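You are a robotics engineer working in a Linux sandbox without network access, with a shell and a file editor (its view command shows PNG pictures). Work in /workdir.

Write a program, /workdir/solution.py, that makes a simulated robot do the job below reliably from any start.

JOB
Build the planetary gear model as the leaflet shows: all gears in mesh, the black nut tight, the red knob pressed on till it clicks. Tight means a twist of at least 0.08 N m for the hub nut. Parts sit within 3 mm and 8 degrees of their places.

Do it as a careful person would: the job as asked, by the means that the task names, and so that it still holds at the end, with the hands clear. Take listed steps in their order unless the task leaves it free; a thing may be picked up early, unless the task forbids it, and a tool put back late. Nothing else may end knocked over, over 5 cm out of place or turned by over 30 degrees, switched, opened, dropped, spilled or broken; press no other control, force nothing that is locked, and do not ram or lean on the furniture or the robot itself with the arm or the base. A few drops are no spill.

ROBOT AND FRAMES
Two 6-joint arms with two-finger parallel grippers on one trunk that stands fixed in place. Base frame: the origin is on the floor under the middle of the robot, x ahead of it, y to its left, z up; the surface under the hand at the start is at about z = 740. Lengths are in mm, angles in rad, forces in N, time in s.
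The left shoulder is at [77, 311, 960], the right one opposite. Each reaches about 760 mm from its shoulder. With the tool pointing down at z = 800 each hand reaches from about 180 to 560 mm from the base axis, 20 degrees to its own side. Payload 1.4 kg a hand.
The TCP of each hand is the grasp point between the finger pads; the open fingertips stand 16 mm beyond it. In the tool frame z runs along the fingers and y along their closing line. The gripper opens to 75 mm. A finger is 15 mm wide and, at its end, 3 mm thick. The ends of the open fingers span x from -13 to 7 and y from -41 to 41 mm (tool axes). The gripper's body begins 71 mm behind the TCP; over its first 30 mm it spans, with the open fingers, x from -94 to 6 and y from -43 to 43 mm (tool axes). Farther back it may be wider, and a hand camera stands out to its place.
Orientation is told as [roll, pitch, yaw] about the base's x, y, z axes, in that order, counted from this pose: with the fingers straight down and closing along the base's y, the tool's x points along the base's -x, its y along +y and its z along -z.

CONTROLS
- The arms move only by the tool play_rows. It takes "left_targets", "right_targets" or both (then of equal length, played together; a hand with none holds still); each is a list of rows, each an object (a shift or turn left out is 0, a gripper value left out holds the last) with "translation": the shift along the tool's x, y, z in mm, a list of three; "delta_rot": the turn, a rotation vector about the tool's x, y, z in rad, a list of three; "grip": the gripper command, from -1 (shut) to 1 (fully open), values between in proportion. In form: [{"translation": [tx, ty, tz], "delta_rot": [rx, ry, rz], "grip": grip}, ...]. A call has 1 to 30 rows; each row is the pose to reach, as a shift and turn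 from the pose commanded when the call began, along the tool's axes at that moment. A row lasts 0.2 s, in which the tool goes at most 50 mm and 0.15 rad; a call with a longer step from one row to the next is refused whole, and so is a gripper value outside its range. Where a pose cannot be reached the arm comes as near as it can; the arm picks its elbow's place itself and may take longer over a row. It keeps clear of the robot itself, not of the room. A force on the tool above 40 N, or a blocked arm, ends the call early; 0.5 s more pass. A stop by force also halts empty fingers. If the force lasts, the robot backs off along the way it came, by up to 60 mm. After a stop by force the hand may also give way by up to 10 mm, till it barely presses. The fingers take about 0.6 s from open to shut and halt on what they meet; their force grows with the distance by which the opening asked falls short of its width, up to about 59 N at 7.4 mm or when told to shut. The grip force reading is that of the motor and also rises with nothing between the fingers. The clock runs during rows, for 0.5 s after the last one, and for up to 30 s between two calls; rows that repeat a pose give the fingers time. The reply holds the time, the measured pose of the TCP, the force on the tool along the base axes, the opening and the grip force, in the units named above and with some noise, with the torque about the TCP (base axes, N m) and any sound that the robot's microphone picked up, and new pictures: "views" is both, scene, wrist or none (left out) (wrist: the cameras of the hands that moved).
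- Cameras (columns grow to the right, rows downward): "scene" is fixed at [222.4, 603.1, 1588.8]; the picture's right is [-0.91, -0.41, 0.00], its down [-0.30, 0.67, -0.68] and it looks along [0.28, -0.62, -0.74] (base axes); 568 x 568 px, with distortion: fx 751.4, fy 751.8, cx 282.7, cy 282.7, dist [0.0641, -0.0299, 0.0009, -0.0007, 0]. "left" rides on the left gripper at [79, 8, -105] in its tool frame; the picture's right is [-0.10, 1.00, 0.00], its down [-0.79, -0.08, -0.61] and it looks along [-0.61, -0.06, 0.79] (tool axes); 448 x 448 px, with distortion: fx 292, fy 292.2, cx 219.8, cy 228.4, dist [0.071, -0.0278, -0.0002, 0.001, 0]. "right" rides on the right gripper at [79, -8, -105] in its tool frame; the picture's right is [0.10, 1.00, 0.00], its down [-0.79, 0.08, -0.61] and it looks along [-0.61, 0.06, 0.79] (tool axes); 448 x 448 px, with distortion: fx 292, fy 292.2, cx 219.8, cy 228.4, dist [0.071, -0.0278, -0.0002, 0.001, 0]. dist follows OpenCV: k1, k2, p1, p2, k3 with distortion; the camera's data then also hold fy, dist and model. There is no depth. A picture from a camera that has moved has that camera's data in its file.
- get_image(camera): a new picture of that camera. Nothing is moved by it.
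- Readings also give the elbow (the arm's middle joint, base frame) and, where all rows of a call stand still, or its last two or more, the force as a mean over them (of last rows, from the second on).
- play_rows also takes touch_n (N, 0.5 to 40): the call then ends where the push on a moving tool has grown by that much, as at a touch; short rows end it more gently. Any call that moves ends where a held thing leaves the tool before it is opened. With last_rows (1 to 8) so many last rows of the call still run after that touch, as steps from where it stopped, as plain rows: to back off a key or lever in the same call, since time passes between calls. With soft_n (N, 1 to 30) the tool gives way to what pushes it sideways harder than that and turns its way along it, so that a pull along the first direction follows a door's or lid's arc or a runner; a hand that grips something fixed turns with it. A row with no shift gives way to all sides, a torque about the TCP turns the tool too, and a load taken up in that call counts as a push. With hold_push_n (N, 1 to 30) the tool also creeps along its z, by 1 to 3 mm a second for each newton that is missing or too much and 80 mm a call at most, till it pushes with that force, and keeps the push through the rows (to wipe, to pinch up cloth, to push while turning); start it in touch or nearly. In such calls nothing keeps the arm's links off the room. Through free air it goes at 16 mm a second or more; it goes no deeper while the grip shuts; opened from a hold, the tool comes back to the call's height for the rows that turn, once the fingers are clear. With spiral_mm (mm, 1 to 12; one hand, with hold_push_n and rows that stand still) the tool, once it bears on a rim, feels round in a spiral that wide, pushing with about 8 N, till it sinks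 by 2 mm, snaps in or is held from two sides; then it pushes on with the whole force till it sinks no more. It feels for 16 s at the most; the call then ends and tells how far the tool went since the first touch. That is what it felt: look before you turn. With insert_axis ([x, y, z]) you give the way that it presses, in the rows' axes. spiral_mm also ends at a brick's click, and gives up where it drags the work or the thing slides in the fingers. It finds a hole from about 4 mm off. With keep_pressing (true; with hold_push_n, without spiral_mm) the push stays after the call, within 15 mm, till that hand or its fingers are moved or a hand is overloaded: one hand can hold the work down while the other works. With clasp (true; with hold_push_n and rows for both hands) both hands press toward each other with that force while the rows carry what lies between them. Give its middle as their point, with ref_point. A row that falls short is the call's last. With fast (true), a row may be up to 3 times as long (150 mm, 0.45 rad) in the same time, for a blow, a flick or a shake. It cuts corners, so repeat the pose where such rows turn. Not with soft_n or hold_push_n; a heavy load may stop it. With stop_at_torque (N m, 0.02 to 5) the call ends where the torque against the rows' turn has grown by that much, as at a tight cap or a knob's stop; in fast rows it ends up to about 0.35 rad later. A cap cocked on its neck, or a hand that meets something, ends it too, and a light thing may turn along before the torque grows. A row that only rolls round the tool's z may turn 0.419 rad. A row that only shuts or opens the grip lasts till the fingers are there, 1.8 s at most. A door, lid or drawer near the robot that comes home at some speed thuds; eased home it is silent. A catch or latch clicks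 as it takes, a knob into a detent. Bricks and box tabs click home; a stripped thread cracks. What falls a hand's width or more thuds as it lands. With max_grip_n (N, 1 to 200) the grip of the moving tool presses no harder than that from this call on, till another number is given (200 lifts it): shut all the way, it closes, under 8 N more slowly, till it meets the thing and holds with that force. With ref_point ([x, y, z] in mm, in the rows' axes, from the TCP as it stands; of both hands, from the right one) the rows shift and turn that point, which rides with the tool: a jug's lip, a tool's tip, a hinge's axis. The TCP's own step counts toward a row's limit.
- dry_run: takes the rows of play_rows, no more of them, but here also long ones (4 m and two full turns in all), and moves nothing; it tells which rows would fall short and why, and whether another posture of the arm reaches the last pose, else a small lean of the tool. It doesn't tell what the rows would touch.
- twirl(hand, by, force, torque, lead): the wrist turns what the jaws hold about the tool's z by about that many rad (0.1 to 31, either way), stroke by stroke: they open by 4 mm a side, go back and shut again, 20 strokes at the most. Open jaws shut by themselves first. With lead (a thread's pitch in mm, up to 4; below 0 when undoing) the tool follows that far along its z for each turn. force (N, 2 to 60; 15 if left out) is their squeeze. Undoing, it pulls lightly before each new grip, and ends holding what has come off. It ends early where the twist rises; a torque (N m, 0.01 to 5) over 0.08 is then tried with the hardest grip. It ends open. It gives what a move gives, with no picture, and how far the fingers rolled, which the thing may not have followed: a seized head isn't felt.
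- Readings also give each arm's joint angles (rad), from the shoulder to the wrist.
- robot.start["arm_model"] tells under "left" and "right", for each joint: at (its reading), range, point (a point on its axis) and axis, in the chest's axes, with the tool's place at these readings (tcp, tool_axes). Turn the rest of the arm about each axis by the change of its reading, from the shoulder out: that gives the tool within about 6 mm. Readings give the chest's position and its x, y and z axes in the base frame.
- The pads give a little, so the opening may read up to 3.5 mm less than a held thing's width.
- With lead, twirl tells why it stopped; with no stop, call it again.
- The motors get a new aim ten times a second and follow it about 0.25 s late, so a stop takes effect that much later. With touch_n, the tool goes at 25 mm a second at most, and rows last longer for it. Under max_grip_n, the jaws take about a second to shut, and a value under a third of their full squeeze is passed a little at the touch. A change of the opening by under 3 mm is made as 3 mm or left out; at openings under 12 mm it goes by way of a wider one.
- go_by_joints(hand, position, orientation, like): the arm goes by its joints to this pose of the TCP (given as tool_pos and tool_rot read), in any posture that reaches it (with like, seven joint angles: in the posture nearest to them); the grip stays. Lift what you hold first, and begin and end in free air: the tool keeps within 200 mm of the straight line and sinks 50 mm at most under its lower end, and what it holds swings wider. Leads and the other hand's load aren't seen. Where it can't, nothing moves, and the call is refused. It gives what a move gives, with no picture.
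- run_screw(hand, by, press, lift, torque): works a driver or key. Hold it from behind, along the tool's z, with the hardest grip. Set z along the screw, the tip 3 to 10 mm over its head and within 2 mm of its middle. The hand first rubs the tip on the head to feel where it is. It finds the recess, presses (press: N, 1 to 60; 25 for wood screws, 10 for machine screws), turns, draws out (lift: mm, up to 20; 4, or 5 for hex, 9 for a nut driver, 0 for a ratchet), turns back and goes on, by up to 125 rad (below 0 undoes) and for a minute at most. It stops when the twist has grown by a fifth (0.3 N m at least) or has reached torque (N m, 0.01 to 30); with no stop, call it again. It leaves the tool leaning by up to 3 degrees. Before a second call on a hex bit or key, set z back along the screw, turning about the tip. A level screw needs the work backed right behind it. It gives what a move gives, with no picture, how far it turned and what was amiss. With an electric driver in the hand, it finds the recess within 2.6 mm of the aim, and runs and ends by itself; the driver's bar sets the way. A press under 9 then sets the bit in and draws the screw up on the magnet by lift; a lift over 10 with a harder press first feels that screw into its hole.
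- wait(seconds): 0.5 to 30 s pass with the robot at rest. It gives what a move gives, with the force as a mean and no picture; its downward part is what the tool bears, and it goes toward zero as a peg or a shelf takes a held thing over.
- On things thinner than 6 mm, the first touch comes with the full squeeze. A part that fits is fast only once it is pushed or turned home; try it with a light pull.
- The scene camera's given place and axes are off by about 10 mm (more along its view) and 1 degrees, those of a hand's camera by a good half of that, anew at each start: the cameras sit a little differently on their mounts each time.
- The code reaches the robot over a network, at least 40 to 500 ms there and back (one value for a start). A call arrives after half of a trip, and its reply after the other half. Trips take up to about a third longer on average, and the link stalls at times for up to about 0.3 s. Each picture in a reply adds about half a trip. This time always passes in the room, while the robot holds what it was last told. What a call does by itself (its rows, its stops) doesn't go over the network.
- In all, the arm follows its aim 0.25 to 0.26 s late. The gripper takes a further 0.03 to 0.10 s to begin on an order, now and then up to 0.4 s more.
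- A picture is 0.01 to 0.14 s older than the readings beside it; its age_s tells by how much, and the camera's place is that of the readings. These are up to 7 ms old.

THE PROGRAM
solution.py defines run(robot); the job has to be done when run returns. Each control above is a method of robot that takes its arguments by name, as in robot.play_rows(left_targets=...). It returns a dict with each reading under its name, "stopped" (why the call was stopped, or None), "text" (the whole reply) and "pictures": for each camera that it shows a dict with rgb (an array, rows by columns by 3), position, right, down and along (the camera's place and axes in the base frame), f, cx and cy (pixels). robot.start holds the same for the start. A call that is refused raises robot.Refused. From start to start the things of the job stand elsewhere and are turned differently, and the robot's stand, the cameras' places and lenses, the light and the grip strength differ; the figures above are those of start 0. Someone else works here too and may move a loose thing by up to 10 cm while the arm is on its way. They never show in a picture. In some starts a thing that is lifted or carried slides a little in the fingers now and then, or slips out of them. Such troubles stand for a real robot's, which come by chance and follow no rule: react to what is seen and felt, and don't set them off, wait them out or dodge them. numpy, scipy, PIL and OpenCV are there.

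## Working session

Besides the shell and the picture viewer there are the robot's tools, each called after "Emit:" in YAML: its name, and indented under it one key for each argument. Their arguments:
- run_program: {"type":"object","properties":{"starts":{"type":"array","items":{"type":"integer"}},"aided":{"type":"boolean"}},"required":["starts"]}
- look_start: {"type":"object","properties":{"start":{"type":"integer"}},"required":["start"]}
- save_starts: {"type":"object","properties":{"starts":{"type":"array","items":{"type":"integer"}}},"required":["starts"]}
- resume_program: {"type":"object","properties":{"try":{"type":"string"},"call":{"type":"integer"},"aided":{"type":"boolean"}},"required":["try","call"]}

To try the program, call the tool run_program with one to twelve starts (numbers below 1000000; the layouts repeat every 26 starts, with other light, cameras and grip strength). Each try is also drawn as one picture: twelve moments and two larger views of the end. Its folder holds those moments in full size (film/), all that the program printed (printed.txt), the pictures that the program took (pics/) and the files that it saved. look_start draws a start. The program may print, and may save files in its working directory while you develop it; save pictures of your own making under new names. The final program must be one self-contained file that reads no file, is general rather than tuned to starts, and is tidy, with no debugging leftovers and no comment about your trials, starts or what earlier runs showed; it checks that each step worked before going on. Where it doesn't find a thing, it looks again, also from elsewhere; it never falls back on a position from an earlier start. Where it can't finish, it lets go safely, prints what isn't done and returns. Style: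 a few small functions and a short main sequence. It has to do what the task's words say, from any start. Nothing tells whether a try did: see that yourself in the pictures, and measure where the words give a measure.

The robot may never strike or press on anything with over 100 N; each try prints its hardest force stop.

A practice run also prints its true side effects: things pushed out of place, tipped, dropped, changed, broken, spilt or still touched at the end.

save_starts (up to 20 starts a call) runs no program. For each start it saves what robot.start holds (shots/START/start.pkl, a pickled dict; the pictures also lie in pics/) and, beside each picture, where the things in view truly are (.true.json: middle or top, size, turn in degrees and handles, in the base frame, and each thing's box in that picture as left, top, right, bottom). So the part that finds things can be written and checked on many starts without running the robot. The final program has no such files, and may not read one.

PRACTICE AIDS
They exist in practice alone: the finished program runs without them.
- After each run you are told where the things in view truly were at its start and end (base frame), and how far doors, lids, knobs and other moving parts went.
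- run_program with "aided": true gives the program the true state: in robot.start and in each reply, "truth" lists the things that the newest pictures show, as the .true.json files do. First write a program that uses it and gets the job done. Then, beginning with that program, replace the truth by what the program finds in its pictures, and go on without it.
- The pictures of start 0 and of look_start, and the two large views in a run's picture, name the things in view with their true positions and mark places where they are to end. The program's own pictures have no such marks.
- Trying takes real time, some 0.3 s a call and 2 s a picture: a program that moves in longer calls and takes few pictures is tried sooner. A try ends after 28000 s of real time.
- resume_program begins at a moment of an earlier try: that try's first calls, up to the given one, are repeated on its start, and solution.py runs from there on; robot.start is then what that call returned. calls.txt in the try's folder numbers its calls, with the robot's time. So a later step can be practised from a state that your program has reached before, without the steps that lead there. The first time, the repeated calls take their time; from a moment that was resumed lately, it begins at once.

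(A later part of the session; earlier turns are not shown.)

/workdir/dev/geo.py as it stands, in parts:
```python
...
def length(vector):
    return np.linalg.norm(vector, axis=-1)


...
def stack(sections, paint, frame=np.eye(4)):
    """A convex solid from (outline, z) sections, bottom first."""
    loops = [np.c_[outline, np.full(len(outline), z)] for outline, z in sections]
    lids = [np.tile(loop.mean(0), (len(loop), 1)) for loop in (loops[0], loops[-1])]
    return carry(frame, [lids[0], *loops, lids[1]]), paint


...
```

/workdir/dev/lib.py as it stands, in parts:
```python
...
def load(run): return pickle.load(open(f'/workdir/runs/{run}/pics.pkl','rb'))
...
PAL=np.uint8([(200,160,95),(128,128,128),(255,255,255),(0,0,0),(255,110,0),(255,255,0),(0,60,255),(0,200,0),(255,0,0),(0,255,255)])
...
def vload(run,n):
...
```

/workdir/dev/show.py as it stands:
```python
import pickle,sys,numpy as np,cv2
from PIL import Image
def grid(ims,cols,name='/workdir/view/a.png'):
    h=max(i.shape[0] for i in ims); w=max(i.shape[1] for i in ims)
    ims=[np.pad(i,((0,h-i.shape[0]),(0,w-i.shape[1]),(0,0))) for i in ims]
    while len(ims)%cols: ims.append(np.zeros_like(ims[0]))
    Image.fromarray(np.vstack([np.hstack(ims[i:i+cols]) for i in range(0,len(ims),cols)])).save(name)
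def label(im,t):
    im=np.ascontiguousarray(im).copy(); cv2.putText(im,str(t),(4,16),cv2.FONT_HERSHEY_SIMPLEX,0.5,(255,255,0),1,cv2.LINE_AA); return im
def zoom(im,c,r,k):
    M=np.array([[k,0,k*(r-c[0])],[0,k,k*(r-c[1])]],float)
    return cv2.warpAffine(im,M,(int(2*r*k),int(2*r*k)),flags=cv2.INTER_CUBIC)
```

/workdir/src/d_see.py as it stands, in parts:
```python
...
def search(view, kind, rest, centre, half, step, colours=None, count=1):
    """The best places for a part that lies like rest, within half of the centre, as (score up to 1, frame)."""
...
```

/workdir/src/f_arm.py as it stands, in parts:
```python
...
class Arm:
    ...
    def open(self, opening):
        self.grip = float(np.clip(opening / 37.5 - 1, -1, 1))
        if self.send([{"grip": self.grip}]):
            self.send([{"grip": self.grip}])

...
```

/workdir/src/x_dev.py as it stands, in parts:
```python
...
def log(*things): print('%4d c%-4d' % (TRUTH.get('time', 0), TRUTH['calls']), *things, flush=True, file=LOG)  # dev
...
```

```bash
cd /workdir/runs; grep -v -E "  base [0-9]|settle [0-9]* crank" 025_start37/log.txt | cut -c1-170 | awk '($1>=1610 && $1<=1741)' | tail -42; echo ....;  grep -v -E "  base [0-9]|settle [0-9]* crank|notice " 025_start37/log.txt | cut -c1-150 | awk '($1>=2000 && $1<=2125)' | head -60; cd ../dev; cat > t1.py <<'E'
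from lib import *
ims=[]
for run,ns in (('025_start36',(29,41,94,95)),('025_start37',(45,235,238,203))):
  for n in ns:
    v=vload(run,n); ims.append(label(zoom(v.rgb,(224,140),140,1.6),run[-2:]+' '+str(n)))
grid(ims,4)
E
python t1.py
```

```text
1625 c801    noticed 192 knob [292.4  20.4 751.2] [ 1.9 -0.2  2.2] TRUE-me [-2.4 10.6 -2.2] foot [740.0, 758.0] tilt 90 yaw -88.0
1625 c801  plan knob left [310.  60. 740.] cost 3.68 tilt 0.81 rolls [-0.7, 1.3]
1630 c805    notice knob ['0.60', '0.30', '0.60']
1630 c805    noticed 193 knob [292.5  19.7 749.9] [ 0.1 -0.7 -1.2] TRUE-me [-2.5 11.3 -0.9] foot [740.0, 758.0] tilt 90 yaw -88.0
1633 c806     land [ 2.1 -2.1  2.6] [-0.4 -0.1  0.2] [-0.5  3.4  5.9  0.2  3.1 -5.5] [ 1.5 -4.8 -3.6 -3.1 -1.5  2.2]
1637 c807     land [ 0.8 -1.   1.3] [-0.2 -0.1 -0.3] [-1.1  1.3  5.7 -7.   5.5  5.9] [ 1.9 -5.3 -5.9 -0.3 -3.7 -0.1]
1640 c808     sink [ 0.9 -1.1  0.5] [ 0.  -0.3  0.2]
1641 c809     shut 17.4 18.8
1649 c812    hold 194 [ 0.8 -0.2 -1.  -0.   0.1 -0.2] 0.63
1653 c813     put [ 0.3  0.6  0.3  0.  -0.  -0. ]
1657 c816  checkpoint the knob put on
1664 c820  plan knob left final cost 0.28 tilt 0.00 rolls [-0.0, -0.0]
1670 c823    notice knob ['0.62', '0.33', '0.64']
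1670 c823    noticed 196 knob [308.3  57.5 755.9] [-1.4 -2.   2.9] TRUE-me [-3.3 10.5 -2.9] foot [740.0, 766.0] tilt 0 yaw 62.0
1670 c823  plan knob left final cost 0.26 tilt 0.01 rolls [-0.0, -0.0]
1672 c826    notice knob ['0.64', '0.36', '0.64']
1672 c826    noticed 197 knob [308.2  57.1 755.4] [-0.  -0.4 -0.5] TRUE-me [-3.2 10.9 -2.4] foot [740.0, 766.0] tilt 0 yaw 62.0
1676 c827     land [-0.2  1.7 -1.6] [ 0.3 -0.1 -0. ] [-0.1 -1.1 -6.1  5.  -5.8  0.6] [ 2.  -4.9 -3.5 -2.3 -1.4 -0.4]
1679 c828     sink [-0.1  1.2 -0.9] [0.3 0.3 0.2]
1680 c829     shut 17.4 18.8
1687 c833    hold 198 [ 0.6 -0.2  0.1  0.2  0.2 -0.1] 0.59
1689 c835    hold 199 [-0.1 -0.   0.1  0.  -0.1 -0.1] 0.63
1693 c836     land [0.1 0.5 1. ] [ 0.2 -0.  -0.1] [ 0.8  2.5  1.2 -2.8 -4.2  0.7] [ 1.7 -5.9 -3.9 -1.1  0.3 -0.7]
1693 c837    hold 200 [-0.  -0.   0.   0.  -0.2  0. ] 0.58
1697 c839    hold 201 [ 0.   0.  -0.1  0.   0.1 -0.1] 0.62
1697 c839     press 0.1 [-0.3 -1.3  8.6  0.6 -1.8  0.6] TRUE-me [-10.   10.3  -1.3] foot [797.0, 824.0] tilt 4 yaw 105.0
1704 c841    hold 202 [ 0.1 -0.  -0.1 -0.  -0.   0.1] 0.62
1704 c841     press 0.25 [-0.2 -1.3  8.7 -0.5 -0.5 -0.6] TRUE-me [-10.8   9.6  -1.4] foot [797.0, 824.0] tilt 2 yaw 105.0
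1711 c843    hold 203 [-0.   0.  -0.1  0.   0.1 -0. ] 0.61
1711 c843     press 0.45 [-0.1 -1.1  8.9 -0.4  0.3  0.6] TRUE-me [-10.8  10.4  -1. ] foot [797.0, 823.0] tilt 2 yaw 106.0
1718 c845    hold 204 [ 0. -0. -0.  0. -0. -0.] 0.60
1718 c845     press 0.7 [ 0.1 -1.1  8.4  0.6  0.7  2.3] TRUE-me [-10.6   9.9  -0.2] foot [796.0, 823.0] tilt 3 yaw 105.0
1725 c847    hold 205 [ 0.   0.  -0.  -0.   0.3 -0.1] 0.61
1725 c847     press 1 [ 0.2 -1.2  7.9 -0.   0.   0.8] TRUE-me [-11.   10.2  -1.1] foot [796.0, 823.0] tilt 2 yaw 103.0
1732 c849    hold 206 [-3.5 -0.1 -1.5 -0.2  0.8 -0.1] 0.30
1732 c849    hold 206 [-1.8 -0.1 -4.1 -0.2  0.3 -0.1] 0.32
1732 c849     press 1 [ 24.2  -1.3 -10.   -0.   -2.3   1.2] TRUE-me [-17.4  11.    8.7] foot [788.0, 815.0] tilt 72 yaw 89.0
1737 c853    hold 207 [-0.1 -0.1 -0.6 -0.2  0.6 -0. ] 0.23
1737 c853    hold 207 [ 2.1 -0.  -3.5 -0.2  6.9  0.3] 0.30
1741 c854     land [0.1 0.3 0.3] [-0.1 -0.1  0.3] [-2.4  1.2 -0.3  0.4  1.9 -2.4] [ 2.7 -6.3 -3.8 -1.3 -0.5  0.3]
1741 c855    hold 208 [ 0.4  0.  -0.1 -0.2 -0.2  0.6] 0.28
1741 c855    hold 208 [ 5.4  0.2 -4.8  0.1 11.7 -0.3] 0.40
....
2001 c979     land [ 0.2 -0.1  0.1] [ 0.2 -0.2 -0. ] [ 0.9  3.9 -3.3  4.2 -0.8 -1.7] [ 0.6 -8.3  5.9 -4.  -1.9  2.3]
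2004 c980     sink [ 0.8  1.  -6.8] [ 0.4 -0.4 -0.1]
2007 c981     sink [-1.  -0.3 -5.2] [-0.1  0.2 -0.1]
2010 c982     sink [ 0.9  0.8 -6.1] [ 0.1 -0.2 -0. ]
2011 c983     shut 17.1 18.8
2023 c988    hold 245 [-0.7 -0.1 -0.2 -0.   0.4  0.5] 0.60
2027 c989     put [-0.   4.2 -0.8  0.  -0.   0. ]
2031 c992  checkpoint the knob put on
2039 c996  plan knob left final cost 0.23 tilt 0.00 rolls [-0.0, -0.1]
2045 c999    noticed 247 knob [309.8  54.4 755.2] [-0.2 -1.3  2.2] TRUE-me [-2.8 10.6 -2.2] foot [740.0, 766.0] tilt 0 yaw 129.0
2045 c999  plan knob left final cost 0.23 tilt 0.01 rolls [-0.0, -0.1]
2048 c1002   noticed 248 knob [309.7  54.8 755. ] [-0.1  0.4 -0.2] TRUE-me [-2.7 10.2 -2. ] foot [740.0, 766.0] tilt 0 yaw 129.0
2051 c1003    land [ 0.4  0.5 -0.9] [ 0.1  0.1 -0.1] [-1.  -4.2  2.3 -0.8 -1.1  2.6] [ 3.2 -8.5 -2.2 -2.3  0.5  0.5]
2054 c1004    sink [-0.3  0.3 -1.7] [ 0.5  0.3 -0.2]
2055 c1005    shut 17.2 18.8
2062 c1009   hold 249 [ 0.1 -0.2 -0.2  0.1 -0.4  0.1] 0.59
2066 c1010    land [ 0.3 -0.1  0.5] [-0.2  0.2  0. ] [-1.4 -3.2  6.4 -7.2  3.5  0.4] [ 3.7 -7.2 -4.8  0.6 -0.9  0.3]
2066 c1011   hold 250 [ 0.  -0.1  0.1  0.  -0.   0.1] 0.57
2070 c1013   hold 251 [-0.1  0.1 -0.   0.1 -0.1  0. ] 0.58
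2070 c1013    press 0.1 [ 0.4 -0.1  7.2  0.2 -0.7  0.2] TRUE-me [-10.5  10.   -0.1] foot [797.0, 824.0] tilt 2 yaw 170.0
2077 c1015   hold 252 [ 0.1  0.  -0.  -0.  -0.  -0.1] 0.62
2077 c1015    press 0.25 [ 0.5 -0.3  6.7  0.2 -0.3 -0.5] TRUE-me [-10.5   9.5  -0.7] foot [797.0, 823.0] tilt 1 yaw 170.0
2084 c1017   hold 253 [ 0.  -0.  -0.1  0.   0.1 -0.1] 0.60
2084 c1017    press 0.45 [ 0.7  0.1  9.  -0.9  2.5 -0.5] TRUE-me [-10.8   8.5  -1.2] foot [796.0, 823.0] tilt 0 yaw 170.0
2091 c1019   hold 254 [ 0.1  0.  -0.1  0.   0.1  0. ] 0.58
2091 c1019    press 0.7 [-0.2 -0.1  7.7 -0.2 -0.9  1.5] TRUE-me [-10.6   9.8  -1.3] foot [796.0, 823.0] tilt 3 yaw 171.0
2098 c1021   hold 255 [-0.1  0.   0.   0.   0.2 -0. ] 0.59
2098 c1021    press 1 [-0.1 -0.2  7.3  0.4  0.3  2.5] TRUE-me [-10.9  10.2  -0.8] foot [796.0, 822.0] tilt 2 yaw 169.0
2104 c1023   hold 256 [ 0.2 -0.1 -0.5 -0.2  1.7  0.1] 0.19
2104 c1023   hold 256 [ 1.3  0.  -4.3 -0.   8.3  0. ] 0.30
2104 c1023    press 1 [15.5 -1.5 -4.5  0.5  6.9  0.1] TRUE-me [-12.7  10.7   5.4] foot [786.0, 818.0] tilt 61 yaw 144.0
2110 c1027   hold 257 [ 0.1 -0.2 -0.6 -0.2  0.1  0.5] 0.28
2110 c1027   hold 257 [ 3.5 -0.2 -4.4 -0.1  5.3  0.2] 0.37
2112 c1029   hold 258 [ 0.  -0.   0.1 -0.2  0.4  0.6] 0.36
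2112 c1029   hold 258 [ 1.2  0.1 -0.9  0.1  1.9  0.1] 0.36
2116 c1030    land [ 0.3 -0.1  0.2] [ 0.  -0.2 -0.1] [ 0.4  2.2 -2.3  3.8 -0.   1.1] [ 3.6 -8.  -3.8 -0.9 -0.9 -0.1]
2116 c1031   hold 259 [ 0.2 -0.  -0.2 -0.1  0.2  0.4] 0.39
2121 c1033   hold 260 [-0.  -0.1  0.2 -0.2  0.2  0.5] 0.28
2121 c1033   hold 260 [-0.4 -0.1  0.8 -0.1  2.2  0.5] 0.30
2121 c1033    press 0.1 [-2.4  0.4  5.5  1.1  1.6 -1. ] TRUE-me [-11.2  10.4   0.8] foot [790.0, 824.0] tilt 48 yaw 152.0
```

View /workdir/view/a.png

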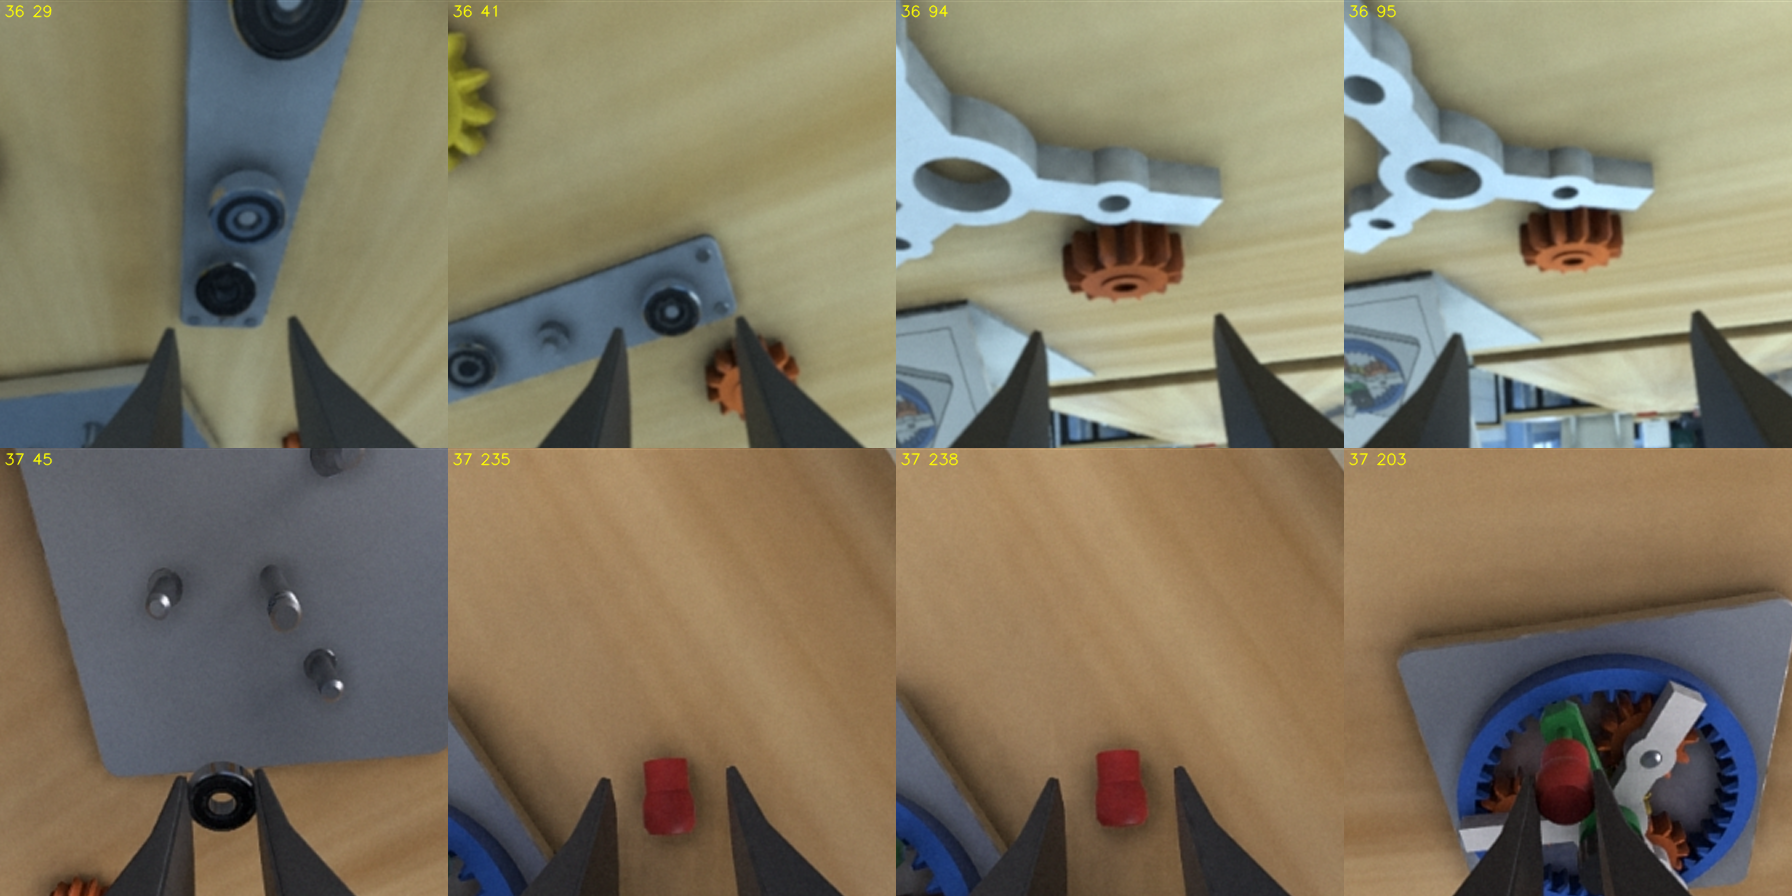

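```bash
cd /workdir/runs; for r in 025_start26 025_start28 025_start29 025_start30 025_start34 025_start35 025_start37 022_start*; do f=$r/log.txt; [ -f $f ] || f=$r/printed.txt; n=$(grep -n "heard: snap" $f | tail -1 | cut -d: -f1); [ -z "$n" ] && continue; echo $r; awk -v n=$n 'NR>=n-22 && NR<=n+12' $f | grep -E "press|snap|settle.*knob" | cut -c1-140; done; cd ../dev; cat > t1.py <<'E'
from lib import *
ims=[]
for run,ns in (('025_start36',(29,41,93,94)),):
  for n in ns:
    v=vload(run,n); ims+= [label(v.rgb,n)]
  for n in ns:
    v=vload(run,n); ims+= [PAL[v.colours]]
grid(ims,4)
E
python t1.py
```

```text
025_start26
1481 c721     press 0.1 [0.7 0.6 4.  0.5 0.4 0.1] TRUE-me [-0.2  2.3 -2. ] foot [792.0, 819.0] tilt 3 yaw 22.0
1488 c723     press 0.25 [ 2.7 -0.4  3.8  0.9 -1.4  0.9] TRUE-me [-0.6  3.6 -1.3] foot [789.0, 816.0] tilt 2 yaw 22.0
1495 c724     robot: ['heard: snap']
1495 c725     press 0.45 [ 0.7 -0.1  0.3 -0.1  1.3 -1.9] TRUE-me [-0.1  3.1 -2.5] foot [789.0, 816.0] tilt 3 yaw 21.0
1500 c729    settle 185 knob [ 0.4  0.5  0.3 -1.3  0.8  3.8] 0.58 TRUE-me [-0.8  4.  -3. ] foot [788.0, 815.0] tilt 3 yaw 22.0
025_start28
2620 c1182    press 0.1 [ 0.2  0.2 -0.  -2.   0.5  0. ] TRUE-me [-2.5  3.3 -1.7] foot [790.0, 817.0] tilt 1 yaw 109.0
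2627 c1184    press 0.25 [ 0.6  0.2 -1.8 -0.1  1.3 -0.1] TRUE-me [-2.6  3.6 -0.1] foot [789.0, 816.0] tilt 1 yaw 109.0
2634 c1186    press 0.45 [ 0.3  0.1 -0.7  0.3 -1.2  0. ] TRUE-me [-3.3  4.7 -0.3] foot [789.0, 816.0] tilt 2 yaw 109.0
2641 c1188    press 0.7 [ 0.7  0.  -2.3  0.1  1.8 -0.3] TRUE-me [-2.3  3.9 -1.1] foot [789.0, 815.0] tilt 1 yaw 109.0
2648 c1190    press 1 [ 0.3  0.1 -0.3 -1.1 -0.2 -0.2] TRUE-me [-2.6  3.4 -0.5] foot [790.0, 816.0] tilt 0 yaw 110.0
2655 c1191    robot: ['heard: snap']
2655 c1192    press 1 [ 0.3 -0.3 -2.3 -1.4  1.9 -0.1] TRUE-me [-2.1  3.4 -0.2] foot [788.0, 815.0] tilt 2 yaw 111.0
2660 c1196   settle 349 knob [ 0.4 -0.2 -0.7 -0.7  1.2  3.2] 0.58 TRUE-me [-2.6  4.6 -2.7] foot [788.0, 815.0] tilt 3 yaw 111.0
025_start29
1367 c676     press 0.1 [ 0.7 -0.4  1.4  0.6  0.2 -0.6] TRUE-me [ 2.1  8.3 -0.7] foot [790.0, 817.0] tilt 2 yaw 178.0
1374 c678     press 0.25 [ 0.7 -0.6  0.7  0.   0.4 -0.1] TRUE-me [ 2.   9.6 -0.3] foot [789.0, 816.0] tilt 2 yaw 179.0
1381 c680     press 0.45 [ 0.8 -0.4  0.2 -0.   0.4  0. ] TRUE-me [ 0.8 10.1 -0.4] foot [789.0, 816.0] tilt 2 yaw 178.0
1388 c681     robot: ['heard: snap']
1388 c682     press 0.7 [ 0.1 -0.5  0.4  0.9  0.8 -1.2] TRUE-me [ 2.1 10.7 -0.1] foot [790.0, 817.0] tilt 2 yaw 178.0
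1392 c686    settle 176 knob [ 0.3 -0.3 -0.3  1.   1.  -0.9] 0.50 TRUE-me [ 2.3 10.3 -1.2] foot [788.0, 816.0] tilt 3 yaw 178.0
025_start30
1532 c712     press 0.1 [-0.4 -0.1  0.2  0.4 -0.3  0.3] TRUE-me [-1.8  0.7 -0.5] foot [789.0, 817.0] tilt 3 yaw 40.0
1539 c714     press 0.25 [-0.3 -0.1 -0.4 -0.1  0.4 -0.3] TRUE-me [-0.9  0.4 -0.9] foot [789.0, 816.0] tilt 2 yaw 40.0
1546 c716     press 0.45 [-0.3 -0.1 -0.3  0.2 -0.5 -0.1] TRUE-me [-1.2 -0.4  0.5] foot [789.0, 816.0] tilt 3 yaw 40.0
1553 c717     robot: ['heard: snap']
1553 c718     press 0.7 [-0.  -0.  -0.9  0.5 -0.2  0.3] TRUE-me [-0.3  1.8 -1. ] foot [788.0, 815.0] tilt 3 yaw 39.0
1559 c722    settle 172 knob [-0.3  0.1  0.6 -0.5 -0.2 -1.4] 0.61 TRUE-me [-0.7 -0.3  0.3] foot [788.0, 815.0] tilt 3 yaw 39.0
025_start34
1494 c758     press 0.1 [-0.8 -0.1  0.7 -0.3 -0.4 -1.6] TRUE-me [12.1 -8.5 -0.4] foot [788.0, 816.0] tilt 3 yaw 87.0
1501 c760     press 0.25 [-1.9  0.7  2.4 -0.4  1.4 -0.1] TRUE-me [12.  -7.9  0.1] foot [788.0, 815.0] tilt 2 yaw 89.0
1508 c762     press 0.45 [-1.7  0.7  2.6  0.4  0.9  0. ] TRUE-me [11.3 -9.1 -1. ] foot [788.0, 815.0] tilt 4 yaw 90.0
1514 c763     robot: ['heard: snap']
1514 c764     press 0.7 [-1.5  0.5  1.5 -0.4  0.2 -0.2] TRUE-me [ 11.4 -10.1  -0.1] foot [786.0, 814.0] tilt 5 yaw 89.0
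1519 c768    settle 185 knob [-0.6  0.3  0.8 -0.6 -0.3 -2.3] 0.57 TRUE-me [12.3 -8.3  0.4] foot [788.0, 815.0] tilt 3 yaw 90.0
025_start35
1628 c739     press None [-0.8 -2.   7.2 -0.6 -0.3  2.3] TRUE-me [15.8 -1.6 -0.6] foot [796.0, 823.0] tilt 3 yaw -52.0
1641 c746     press 0.1 [ 0.5  0.3  0.  -0.  -3.2  0.4] TRUE-me [16.1 -2.1 -0.2] foot [788.0, 817.0] tilt 6 yaw -53.0
1648 c748     press 0.25 [ 0.   0.5 -0.5  0.9  0.4 -0.1] TRUE-me [15.6 -1.4  0.4] foot [788.0, 815.0] tilt 3 yaw -54.0
1656 c750     press 0.45 [ 0.1 -0.  -0.4 -0.3 -1.  -2. ] TRUE-me [16.  -0.6  0.2] foot [789.0, 816.0] tilt 3 yaw -54.0
1663 c751     robot: ['heard: snap']
1663 c752     press 0.7 [ 0.3  0.3 -1.6  0.  -0.4 -0.6] TRUE-me [16.3 -0.2 -0.5] foot [788.0, 815.0] tilt 3 yaw -52.0
1669 c756    settle 186 knob [-0.7  1.2 -1.8 -2.6 -1.1 -6.8] 0.53 TRUE-me [15.4 -0.7  0.1] foot [788.0, 816.0] tilt 3 yaw -52.0
025_start37
2261 c1100    press 0.1 [-2.2 -0.2  9.2 -0.3 -1.8  1.1] TRUE-me [-10.5   9.8  -0.3] foot [796.0, 824.0] tilt 5 yaw 15.0
2267 c1102    press 0.25 [-2.  -0.1  8.4  0.4 -0.5  1.5] TRUE-me [-11.    9.9  -0.4] foot [796.0, 823.0] tilt 3 yaw 14.0
2274 c1104    press 0.45 [-1.9 -0.3  8.6 -0.5  0.1 -0.3] TRUE-me [-10.1   9.9  -0.6] foot [796.0, 823.0] tilt 2 yaw 13.0
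2281 c1106    press 0.7 [-1.9 -0.2  8.7  0.3  1.3  1.2] TRUE-me [-10.2  10.2  -1.1] foot [796.0, 823.0] tilt 2 yaw 14.0
2288 c1108    press 1 [ 0.5 -0.5 -1.1  0.9  2.3 -0.4] TRUE-me [-11.3   9.8   0.8] foot [789.0, 816.0] tilt 2 yaw 16.0
2295 c1109    robot: ['heard: snap']
2295 c1110    press 1 [ 0.5 -0.3 -2.1 -0.2 -1.2 -0.1] TRUE-me [-10.7  10.    0.8] foot [786.0, 814.0] tilt 5 yaw 17.0
2301 c1114   settle 286 knob [-0.9 -0.2  0.3  0.4  0.3  3.3] 0.51 TRUE-me [-11.5   9.4   2.6] foot [788.0, 815.0] tilt 3 yaw 17.0
```

View /workdir/view/a.png

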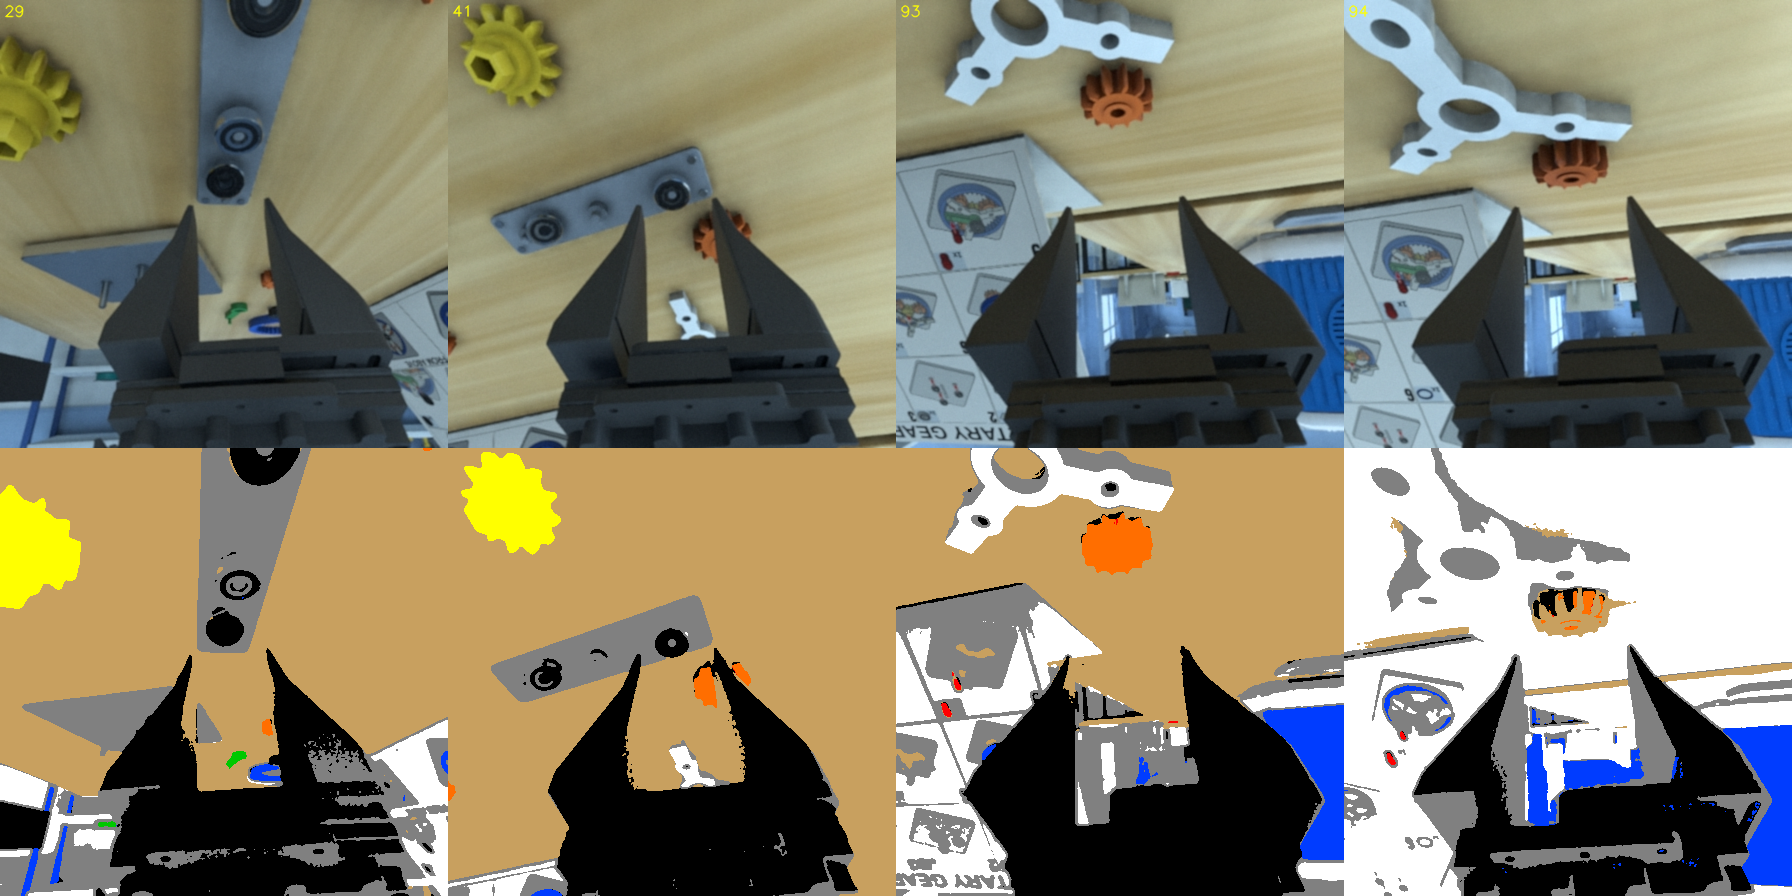

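```bash
cd /workdir/dev; cat > seq.py <<'E'
import sys,re,glob,collections,numpy as np
num=lambda s: np.array([float(x) for x in s.split()])
S=collections.defaultdict(list); SET=collections.defaultdict(list); H=collections.defaultdict(list)
for f in sorted(sum([glob.glob('../runs/%s*/log.txt'%a) for a in sys.argv[1:]],[])):
    kind=None
    for l in open(f):
        m=re.search(r'checkpoint the (\w+)',l)
        if m: kind=m[1]
        m=re.search(r'press (\S+) \[(.*?)\]',l)
        if m:
            v=num(m[2])
            if m[1]=='0.1': S[kind].append([f.split('start')[1].split('/')[0]+':'])
            S[kind][-1].append('%.0f'%v[2]+('(%.0f)'%np.hypot(*v[:2]) if np.hypot(*v[:2])>1.5 else ''))
        m=re.search(r'settle \d+ (\w+) \[(.*?)\] (\S+)',l)
        if m and m[1]==kind: SET[kind].append(float(m[3]))
        m=re.search(r'hold \d+ \[(.*?)\] (\S+)',l)
        if m: H[kind].append(float(m[2]))
for k,s in S.items():
    print(k,'settle',np.round(np.percentile(SET[k],[0,5,10,25,50,90]),2) if SET[k] else '','hold',np.round(np.percentile(H[k],[0,5,10,25,50,90]),2)); print('   '+' | '.join(' '.join(x) for x in s))
E
python seq.py 025; cat > t6.py <<'E'
from lib import *
import collections
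def tone_of(rgb):
    logs = np.log(cv2.GaussianBlur(rgb.astype(np.float32), (0, 0), 0.7) + 8)
    return np.stack([logs[..., 0] - logs[..., 1], logs[..., 2] - logs[..., 1], logs.mean(2)], 2)[::3, ::3].reshape(-1, 3)
def old(some):
    wood=np.array([0.23, -0.4, 4.8])
    for spread in 0.2, 0.12, 0.08:
        alike = (length(some[:, :2] - wood[:2]) < spread) & (some[:, 2] > 4.2)
        if alike.sum() > 200: wood = np.median(some[alike], 0)
    return wood,alike.mean()
def new(some):
    wood=np.array([0.2, -0.4, 4.8])
    for spread in 0.3, 0.15, 0.08:
        alike = (length(some[:, :2] - wood[:2]) < spread) & (some[:, 2] > 4.2)
        if alike.sum() > 200: wood = np.median(some[alike], 0)
    return wood,alike.mean()
for run in sorted(glob.glob('../runs/02[25]_start*')):
    R=collections.defaultdict(list)
    for f in sorted(glob.glob(run+'/v*.pkl'))[::3]:
        d=pickle.load(open(f,'rb')); t=tone_of(d['rgb']); a,na=old(t); b,nb=new(t); R[d['side']].append(np.r_[b,nb])
        if length(a-b)>0.06: print('    diff',f[-24:],a,b,'%.2f %.2f'%(na,nb))
    for s,r in R.items(): print(run[-11:],s[0],np.min(r,0),np.max(r,0))
E
python t6.py
```

```text
bearing settle [0.29 0.39 0.41 0.43 0.52 0.61] hold [0.21 0.28 0.29 0.31 0.37 0.53]
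   26: 24 18 7 0 0 | 26: 24 19 5 1 1 | 26: 24 21 7 1 1 | 27: 24 13 1 0 -0 | 27: 25 18 5 0 -0 | 27: 23 22 20 4 4 4 4 | 27: 4 3 2 -1 -1 | 28: 25 22 14 0 0 | 28: 27(7) 27(4) 27(4) 25(5) 17(7) 14(5) 17(10) | 28: 26 6(4) 6(4) 8(3) 8(5) 8(6) 9(8) | 28: 24 21 11 0 -0 | 29: 25 19 6 0 0 | 29: 23 19 7 0 -0 | 29: 24 19 6 0 1 | 30: 23 16 4 -0 -1 | 30: 25 20 9 0 0 | 30: 25 18 6 0 -0 | 31: 24 10 3 2 | 31: 4 3 | 31: 23 18 8 -1 -1 | 31: 24 20 8 -0 0 | 32: 24 16 5 0 -0 | 33: 24 20 8 -0 -0 | 33: 24(3) 23 8 8 7 7 7 | 33: 9 7 2 1 0 | 34: 25 12 3 1 0 | 34: 24 10 2 -0 -0 | 34: 24 14 2 -0 -0 | 35: 25 20 10 2 2 | 35: 26(2) 20 8 1 1 | 35: 24 20 8 0 -0 | 36: 25 18 9 1 1 | 36: 24 25 18(2) -2(2) -2(2) | 36: 24 20 11 -0 -1 | 37: 24 18 6 0 -0 | 37: 24 18 4 0 0 | 37: 25 16 4 0 0
planet settle [0.34 0.36 0.39 0.4  0.43 0.46] hold [0.17 0.25 0.29 0.32 0.37 0.46]
   26: 7 2 3 | 26: 7 4 2 3 | 26: 8 3 2 0 2 | 27: 6 1 0 | 28: 4 1 2 | 28: 6 6 6 6 5 5(2) 6 | 28: 6 6 6 6(2) 6 6 6 | 28: 17 6 6 6(2) 6 6 6 | 28: 7 6 6 6 6 4 4 | 28: 6 6 6 6 6 6 6 | 28: 7 6 6 6 6 6 6 | 28: 7 6 6 6 6 4 5 | 28: 6 6 6 6 6 6 6 | 28: 6 6 6 6 6 6 6 | 28: 6 5 5 6 5 4 5 | 28: 6 6 6 6 6 6 6 | 28: 7 6 6 6 6 6 6 | 28: 6 6 6 6 5 4 5 | 28: 6 6 6 6 6 6 6 | 28: 7 7 6 6 6 6 6 | 28: 7 6 6 5 4 4 4 | 28: 6 1 2 | 28: 6 0 1 | 29: 6 0 0 | 29: 6 0 -1 -0 | 29: 5 -0 -1 -2 | 30: 5 0 0 | 30: 6 -0 0 | 30: 6 3 2 | 31: 5 2 1 | 31: 7 3 1 2 | 31: 6 0 0 | 34: 4 -0 -0 | 34: 6 0 0 | 34: 6 0 0 | 35: 5 -0 -0 | 35: 6 -0 -0 | 35: 8 -0 1 | 36: 7 -0 0 | 36: 6 0 -0 | 37: 5 -0 -0 | 37: 6 2 -0 1 | 37: 5 1 0
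sun settle [0.44 0.45 0.46 0.48 0.5  0.52] hold [0.41 0.42 0.43 0.45 0.48 0.54]
   26: 36 9 0 0 | 28: 35 8 -0 -0 | 29: 37 11 3 1 1 | 30: 36 8 2 3 | 31: 33 6 -0 -0 | 34: 36 10 1 1 | 35: 37 10 2 3 -0 -0 | 37: 36 9 2 1
ring settle [0.48 0.48 0.48 0.5  0.52 0.57] hold [0.41 0.44 0.44 0.47 0.49 0.56]
   26: 14(2) 1(3) 0(3) | 26: 1(2) 0(2) 0(2) | 28: 2 -0 0 | 29: 14 12(2) 2(2) 0(2) -0(2) | 29: 4(4) 0(4) -0(4) | 30: 1 -1 -2 | 31: 1(3) 0 | 34: 1 -0 -0 | 35: 3 -0(2) -0(2) | 37: 13 -0 -0
keeper settle [0.6  0.6  0.61 0.61 0.61 0.65] hold [0.48 0.49 0.5  0.58 0.64 0.67]
   26: 0 0 | 28: 1 0 0 | 29: 1 1 | 30: 1 -0 -0 | 34: -0 -0 | 35: 2 5 3 2 2 | 37: 1 0 0
crank settle [0.55 0.56 0.56 0.57 0.58 0.59] hold [0.42 0.43 0.45 0.46 0.53 0.57]
   26: 2 7 5 2 2 | 28: 8 0 0 | 29: 8 1 1 | 30: 0 0 | 34: 0 -0 | 35: 1 2 | 37: 8 -0 -0
nut settle [0.28 0.31 0.32 0.4  0.44 0.52] hold [0.31 0.31 0.35 0.36 0.4  0.53]
   26: 1 1 | 28: 0 0 | 29: 1 1 | 30: 1 1 | 34: -0 0 | 35: 1(2) -0(2) 0(2) | 37: 1 1
knob settle [0.09 0.09 0.09 0.12 0.5  0.58] hold [0.19 0.29 0.3  0.38 0.57 0.63]
   26: 4 4(3) 0 | 28: -0 -2 -1 -2 -0 -2 | 29: 1 1 0 0 | 30: 0 -0 -0 -1 | 34: 1 2(2) 3(2) 2(2) | 35: 8(2) 8(2) 9 9(3) 9(2) 8 7(2) | 35: 0 -0 -0 -2 | 37: 9 9 9 8 8 -10(24) | 37: 6(2) 5 4(2) 4(3) 3(4) -2(18) | 37: -1 -1 -1 -1 -1 -0 -0 | 37: 7 7 9 8 7 -4(16) | 37: 6(2) 4(4) 4(4) 4(4) 4(3) 4(4) 4(3) | 37: 9(2) 8(2) 9(2) 9(2) -1 -2
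022_start10 r [ 0.26 -0.45  4.62  0.16] [ 0.28 -0.43  4.87  0.6 ]
022_start10 l [ 0.22 -0.41  4.78  0.2 ] [ 0.24 -0.38  5.01  0.54]
022_start13 r [ 0.14 -0.35  4.85  0.24] [ 0.15 -0.33  4.97  0.59]
022_start13 l [ 0.15 -0.37  4.79  0.26] [ 0.18 -0.34  5.    0.67]
022_start17 r [ 0.19 -0.41  4.71  0.21] [ 0.21 -0.36  4.98  0.54]
022_start17 l [ 0.19 -0.44  4.73  0.26] [ 0.23 -0.39  4.92  0.57]
022_start22 r [ 0.2  -0.39  4.87  0.23] [ 0.21 -0.36  5.04  0.57]
022_start22 l [ 0.23 -0.41  4.76  0.22] [ 0.25 -0.38  5.09  0.62]
/022_start5 r [ 0.18 -0.42  4.98  0.2 ] [ 0.22 -0.35  5.23  0.64]
/022_start5 l [ 0.19 -0.4   4.94  0.36] [ 0.2  -0.38  5.1   0.7 ]
/022_start8 r [ 0.23 -0.4   4.84  0.26] [ 0.24 -0.37  5.03  0.53]
/022_start8 l [ 0.2  -0.38  4.78  0.24] [ 0.21 -0.35  5.06  0.58]
025_start26 r [ 0.3  -0.46  4.74  0.22] [ 0.33 -0.42  5.03  0.71]
025_start26 l [ 0.17 -0.38  4.78  0.22] [ 0.21 -0.34  5.05  0.62]
    diff uns/025_start27/v018.pkl [ 0.2  -0.38  4.79] [ 0.18 -0.34  4.9 ] 0.15 0.13
025_start27 r [ 0.18 -0.39  4.68  0.13] [ 0.21 -0.34  4.9   0.57]
025_start27 l [ 0.23 -0.4   4.73  0.29] [ 0.24 -0.37  4.95  0.52]
    diff uns/025_start28/v069.pkl [ 0.23 -0.4   4.8 ] [ 0.06 -0.11  4.65] 0.00 0.18
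    diff uns/025_start28/v072.pkl [ 0.17 -0.34  4.52] [ 0.06 -0.11  4.88] 0.05 0.17
025_start28 r [ 0.13 -0.35  4.77  0.21] [ 0.16 -0.28  5.01  0.64]
025_start28 l [ 0.06 -0.37  4.65  0.11] [ 0.18 -0.11  5.03  0.62]
025_start29 r [ 0.2  -0.4   4.61  0.22] [ 0.24 -0.36  4.9   0.7 ]
025_start29 l [ 0.16 -0.35  4.69  0.29] [ 0.18 -0.33  4.91  0.71]
025_start30 r [ 0.22 -0.42  4.84  0.2 ] [ 0.24 -0.37  5.11  0.72]
025_start30 l [ 0.17 -0.38  5.01  0.22] [ 0.18 -0.31  5.24  0.65]
025_start31 r [ 0.23 -0.46  4.8   0.18] [ 0.27 -0.4   5.09  0.59]
025_start31 l [ 0.22 -0.45  4.87  0.41] [ 0.23 -0.44  5.05  0.68]
025_start32 r [ 0.16 -0.37  4.94  0.22] [ 0.18 -0.33  5.08  0.58]
025_start32 l [ 0.18 -0.33  4.84  0.13] [ 0.2  -0.3   5.07  0.63]
025_start33 r [ 0.2  -0.35  4.72  0.23] [ 0.23 -0.32  4.98  0.61]
025_start33 l [ 0.2  -0.38  4.66  0.1 ] [ 0.22 -0.33  4.97  0.63]
025_start34 r [ 0.15 -0.39  4.63  0.21] [ 0.17 -0.34  4.92  0.64]
025_start34 l [ 0.18 -0.42  4.78  0.31] [ 0.19 -0.37  5.01  0.73]
025_start35 r [ 0.23 -0.4   4.88  0.27] [ 0.25 -0.37  5.05  0.71]
025_start35 l [ 0.2  -0.41  4.83  0.11] [ 0.23 -0.37  5.1   0.67]
    diff uns/025_start36/v087.pkl [ 0.23 -0.4   4.8 ] [ 0.02 -0.24  5.01] 0.00 0.24
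    diff uns/025_start36/v114.pkl [ 0.23 -0.4   4.8 ] [ 0.01 -0.22  5.18] 0.00 0.36
    diff uns/025_start36/v120.pkl [ 0.23 -0.4   4.8 ] [ 0.01 -0.22  5.15] 0.00 0.36
    diff uns/025_start36/v126.pkl [ 0.23 -0.4   4.8 ] [ 0.01 -0.22  5.12] 0.00 0.36
    diff uns/025_start36/v129.pkl [ 0.23 -0.4   4.8 ] [ 0.01 -0.22  5.03] 0.00 0.33
    diff uns/025_start36/v159.pkl [ 0.23 -0.4   4.8 ] [ 0.01 -0.22  5.13] 0.00 0.32
    diff uns/025_start36/v162.pkl [ 0.23 -0.4   4.8 ] [ 0.01 -0.22  5.09] 0.00 0.36
    diff uns/025_start36/v198.pkl [ 0.23 -0.4   4.8 ] [ 0.01 -0.22  5.09] 0.00 0.32
    diff uns/025_start36/v216.pkl [ 0.23 -0.4   4.8 ] [ 0.02 -0.23  5.06] 0.00 0.31
    diff uns/025_start36/v219.pkl [ 0.23 -0.4   4.8 ] [ 0.01 -0.22  5.18] 0.00 0.36
    diff uns/025_start36/v234.pkl [ 0.23 -0.4   4.8 ] [ 0.01 -0.22  5.12] 0.00 0.36
025_start36 r [ 0.14 -0.32  4.98  0.22] [ 0.16 -0.28  5.26  0.6 ]
025_start36 l [ 0.01 -0.28  4.94  0.24] [ 0.04 -0.22  5.23  0.6 ]
025_start37 r [ 0.18 -0.36  4.75  0.19] [ 0.21 -0.32  4.99  0.65]
025_start37 l [ 0.19 -0.33  4.78  0.25] [ 0.22 -0.28  4.99  0.71]
```

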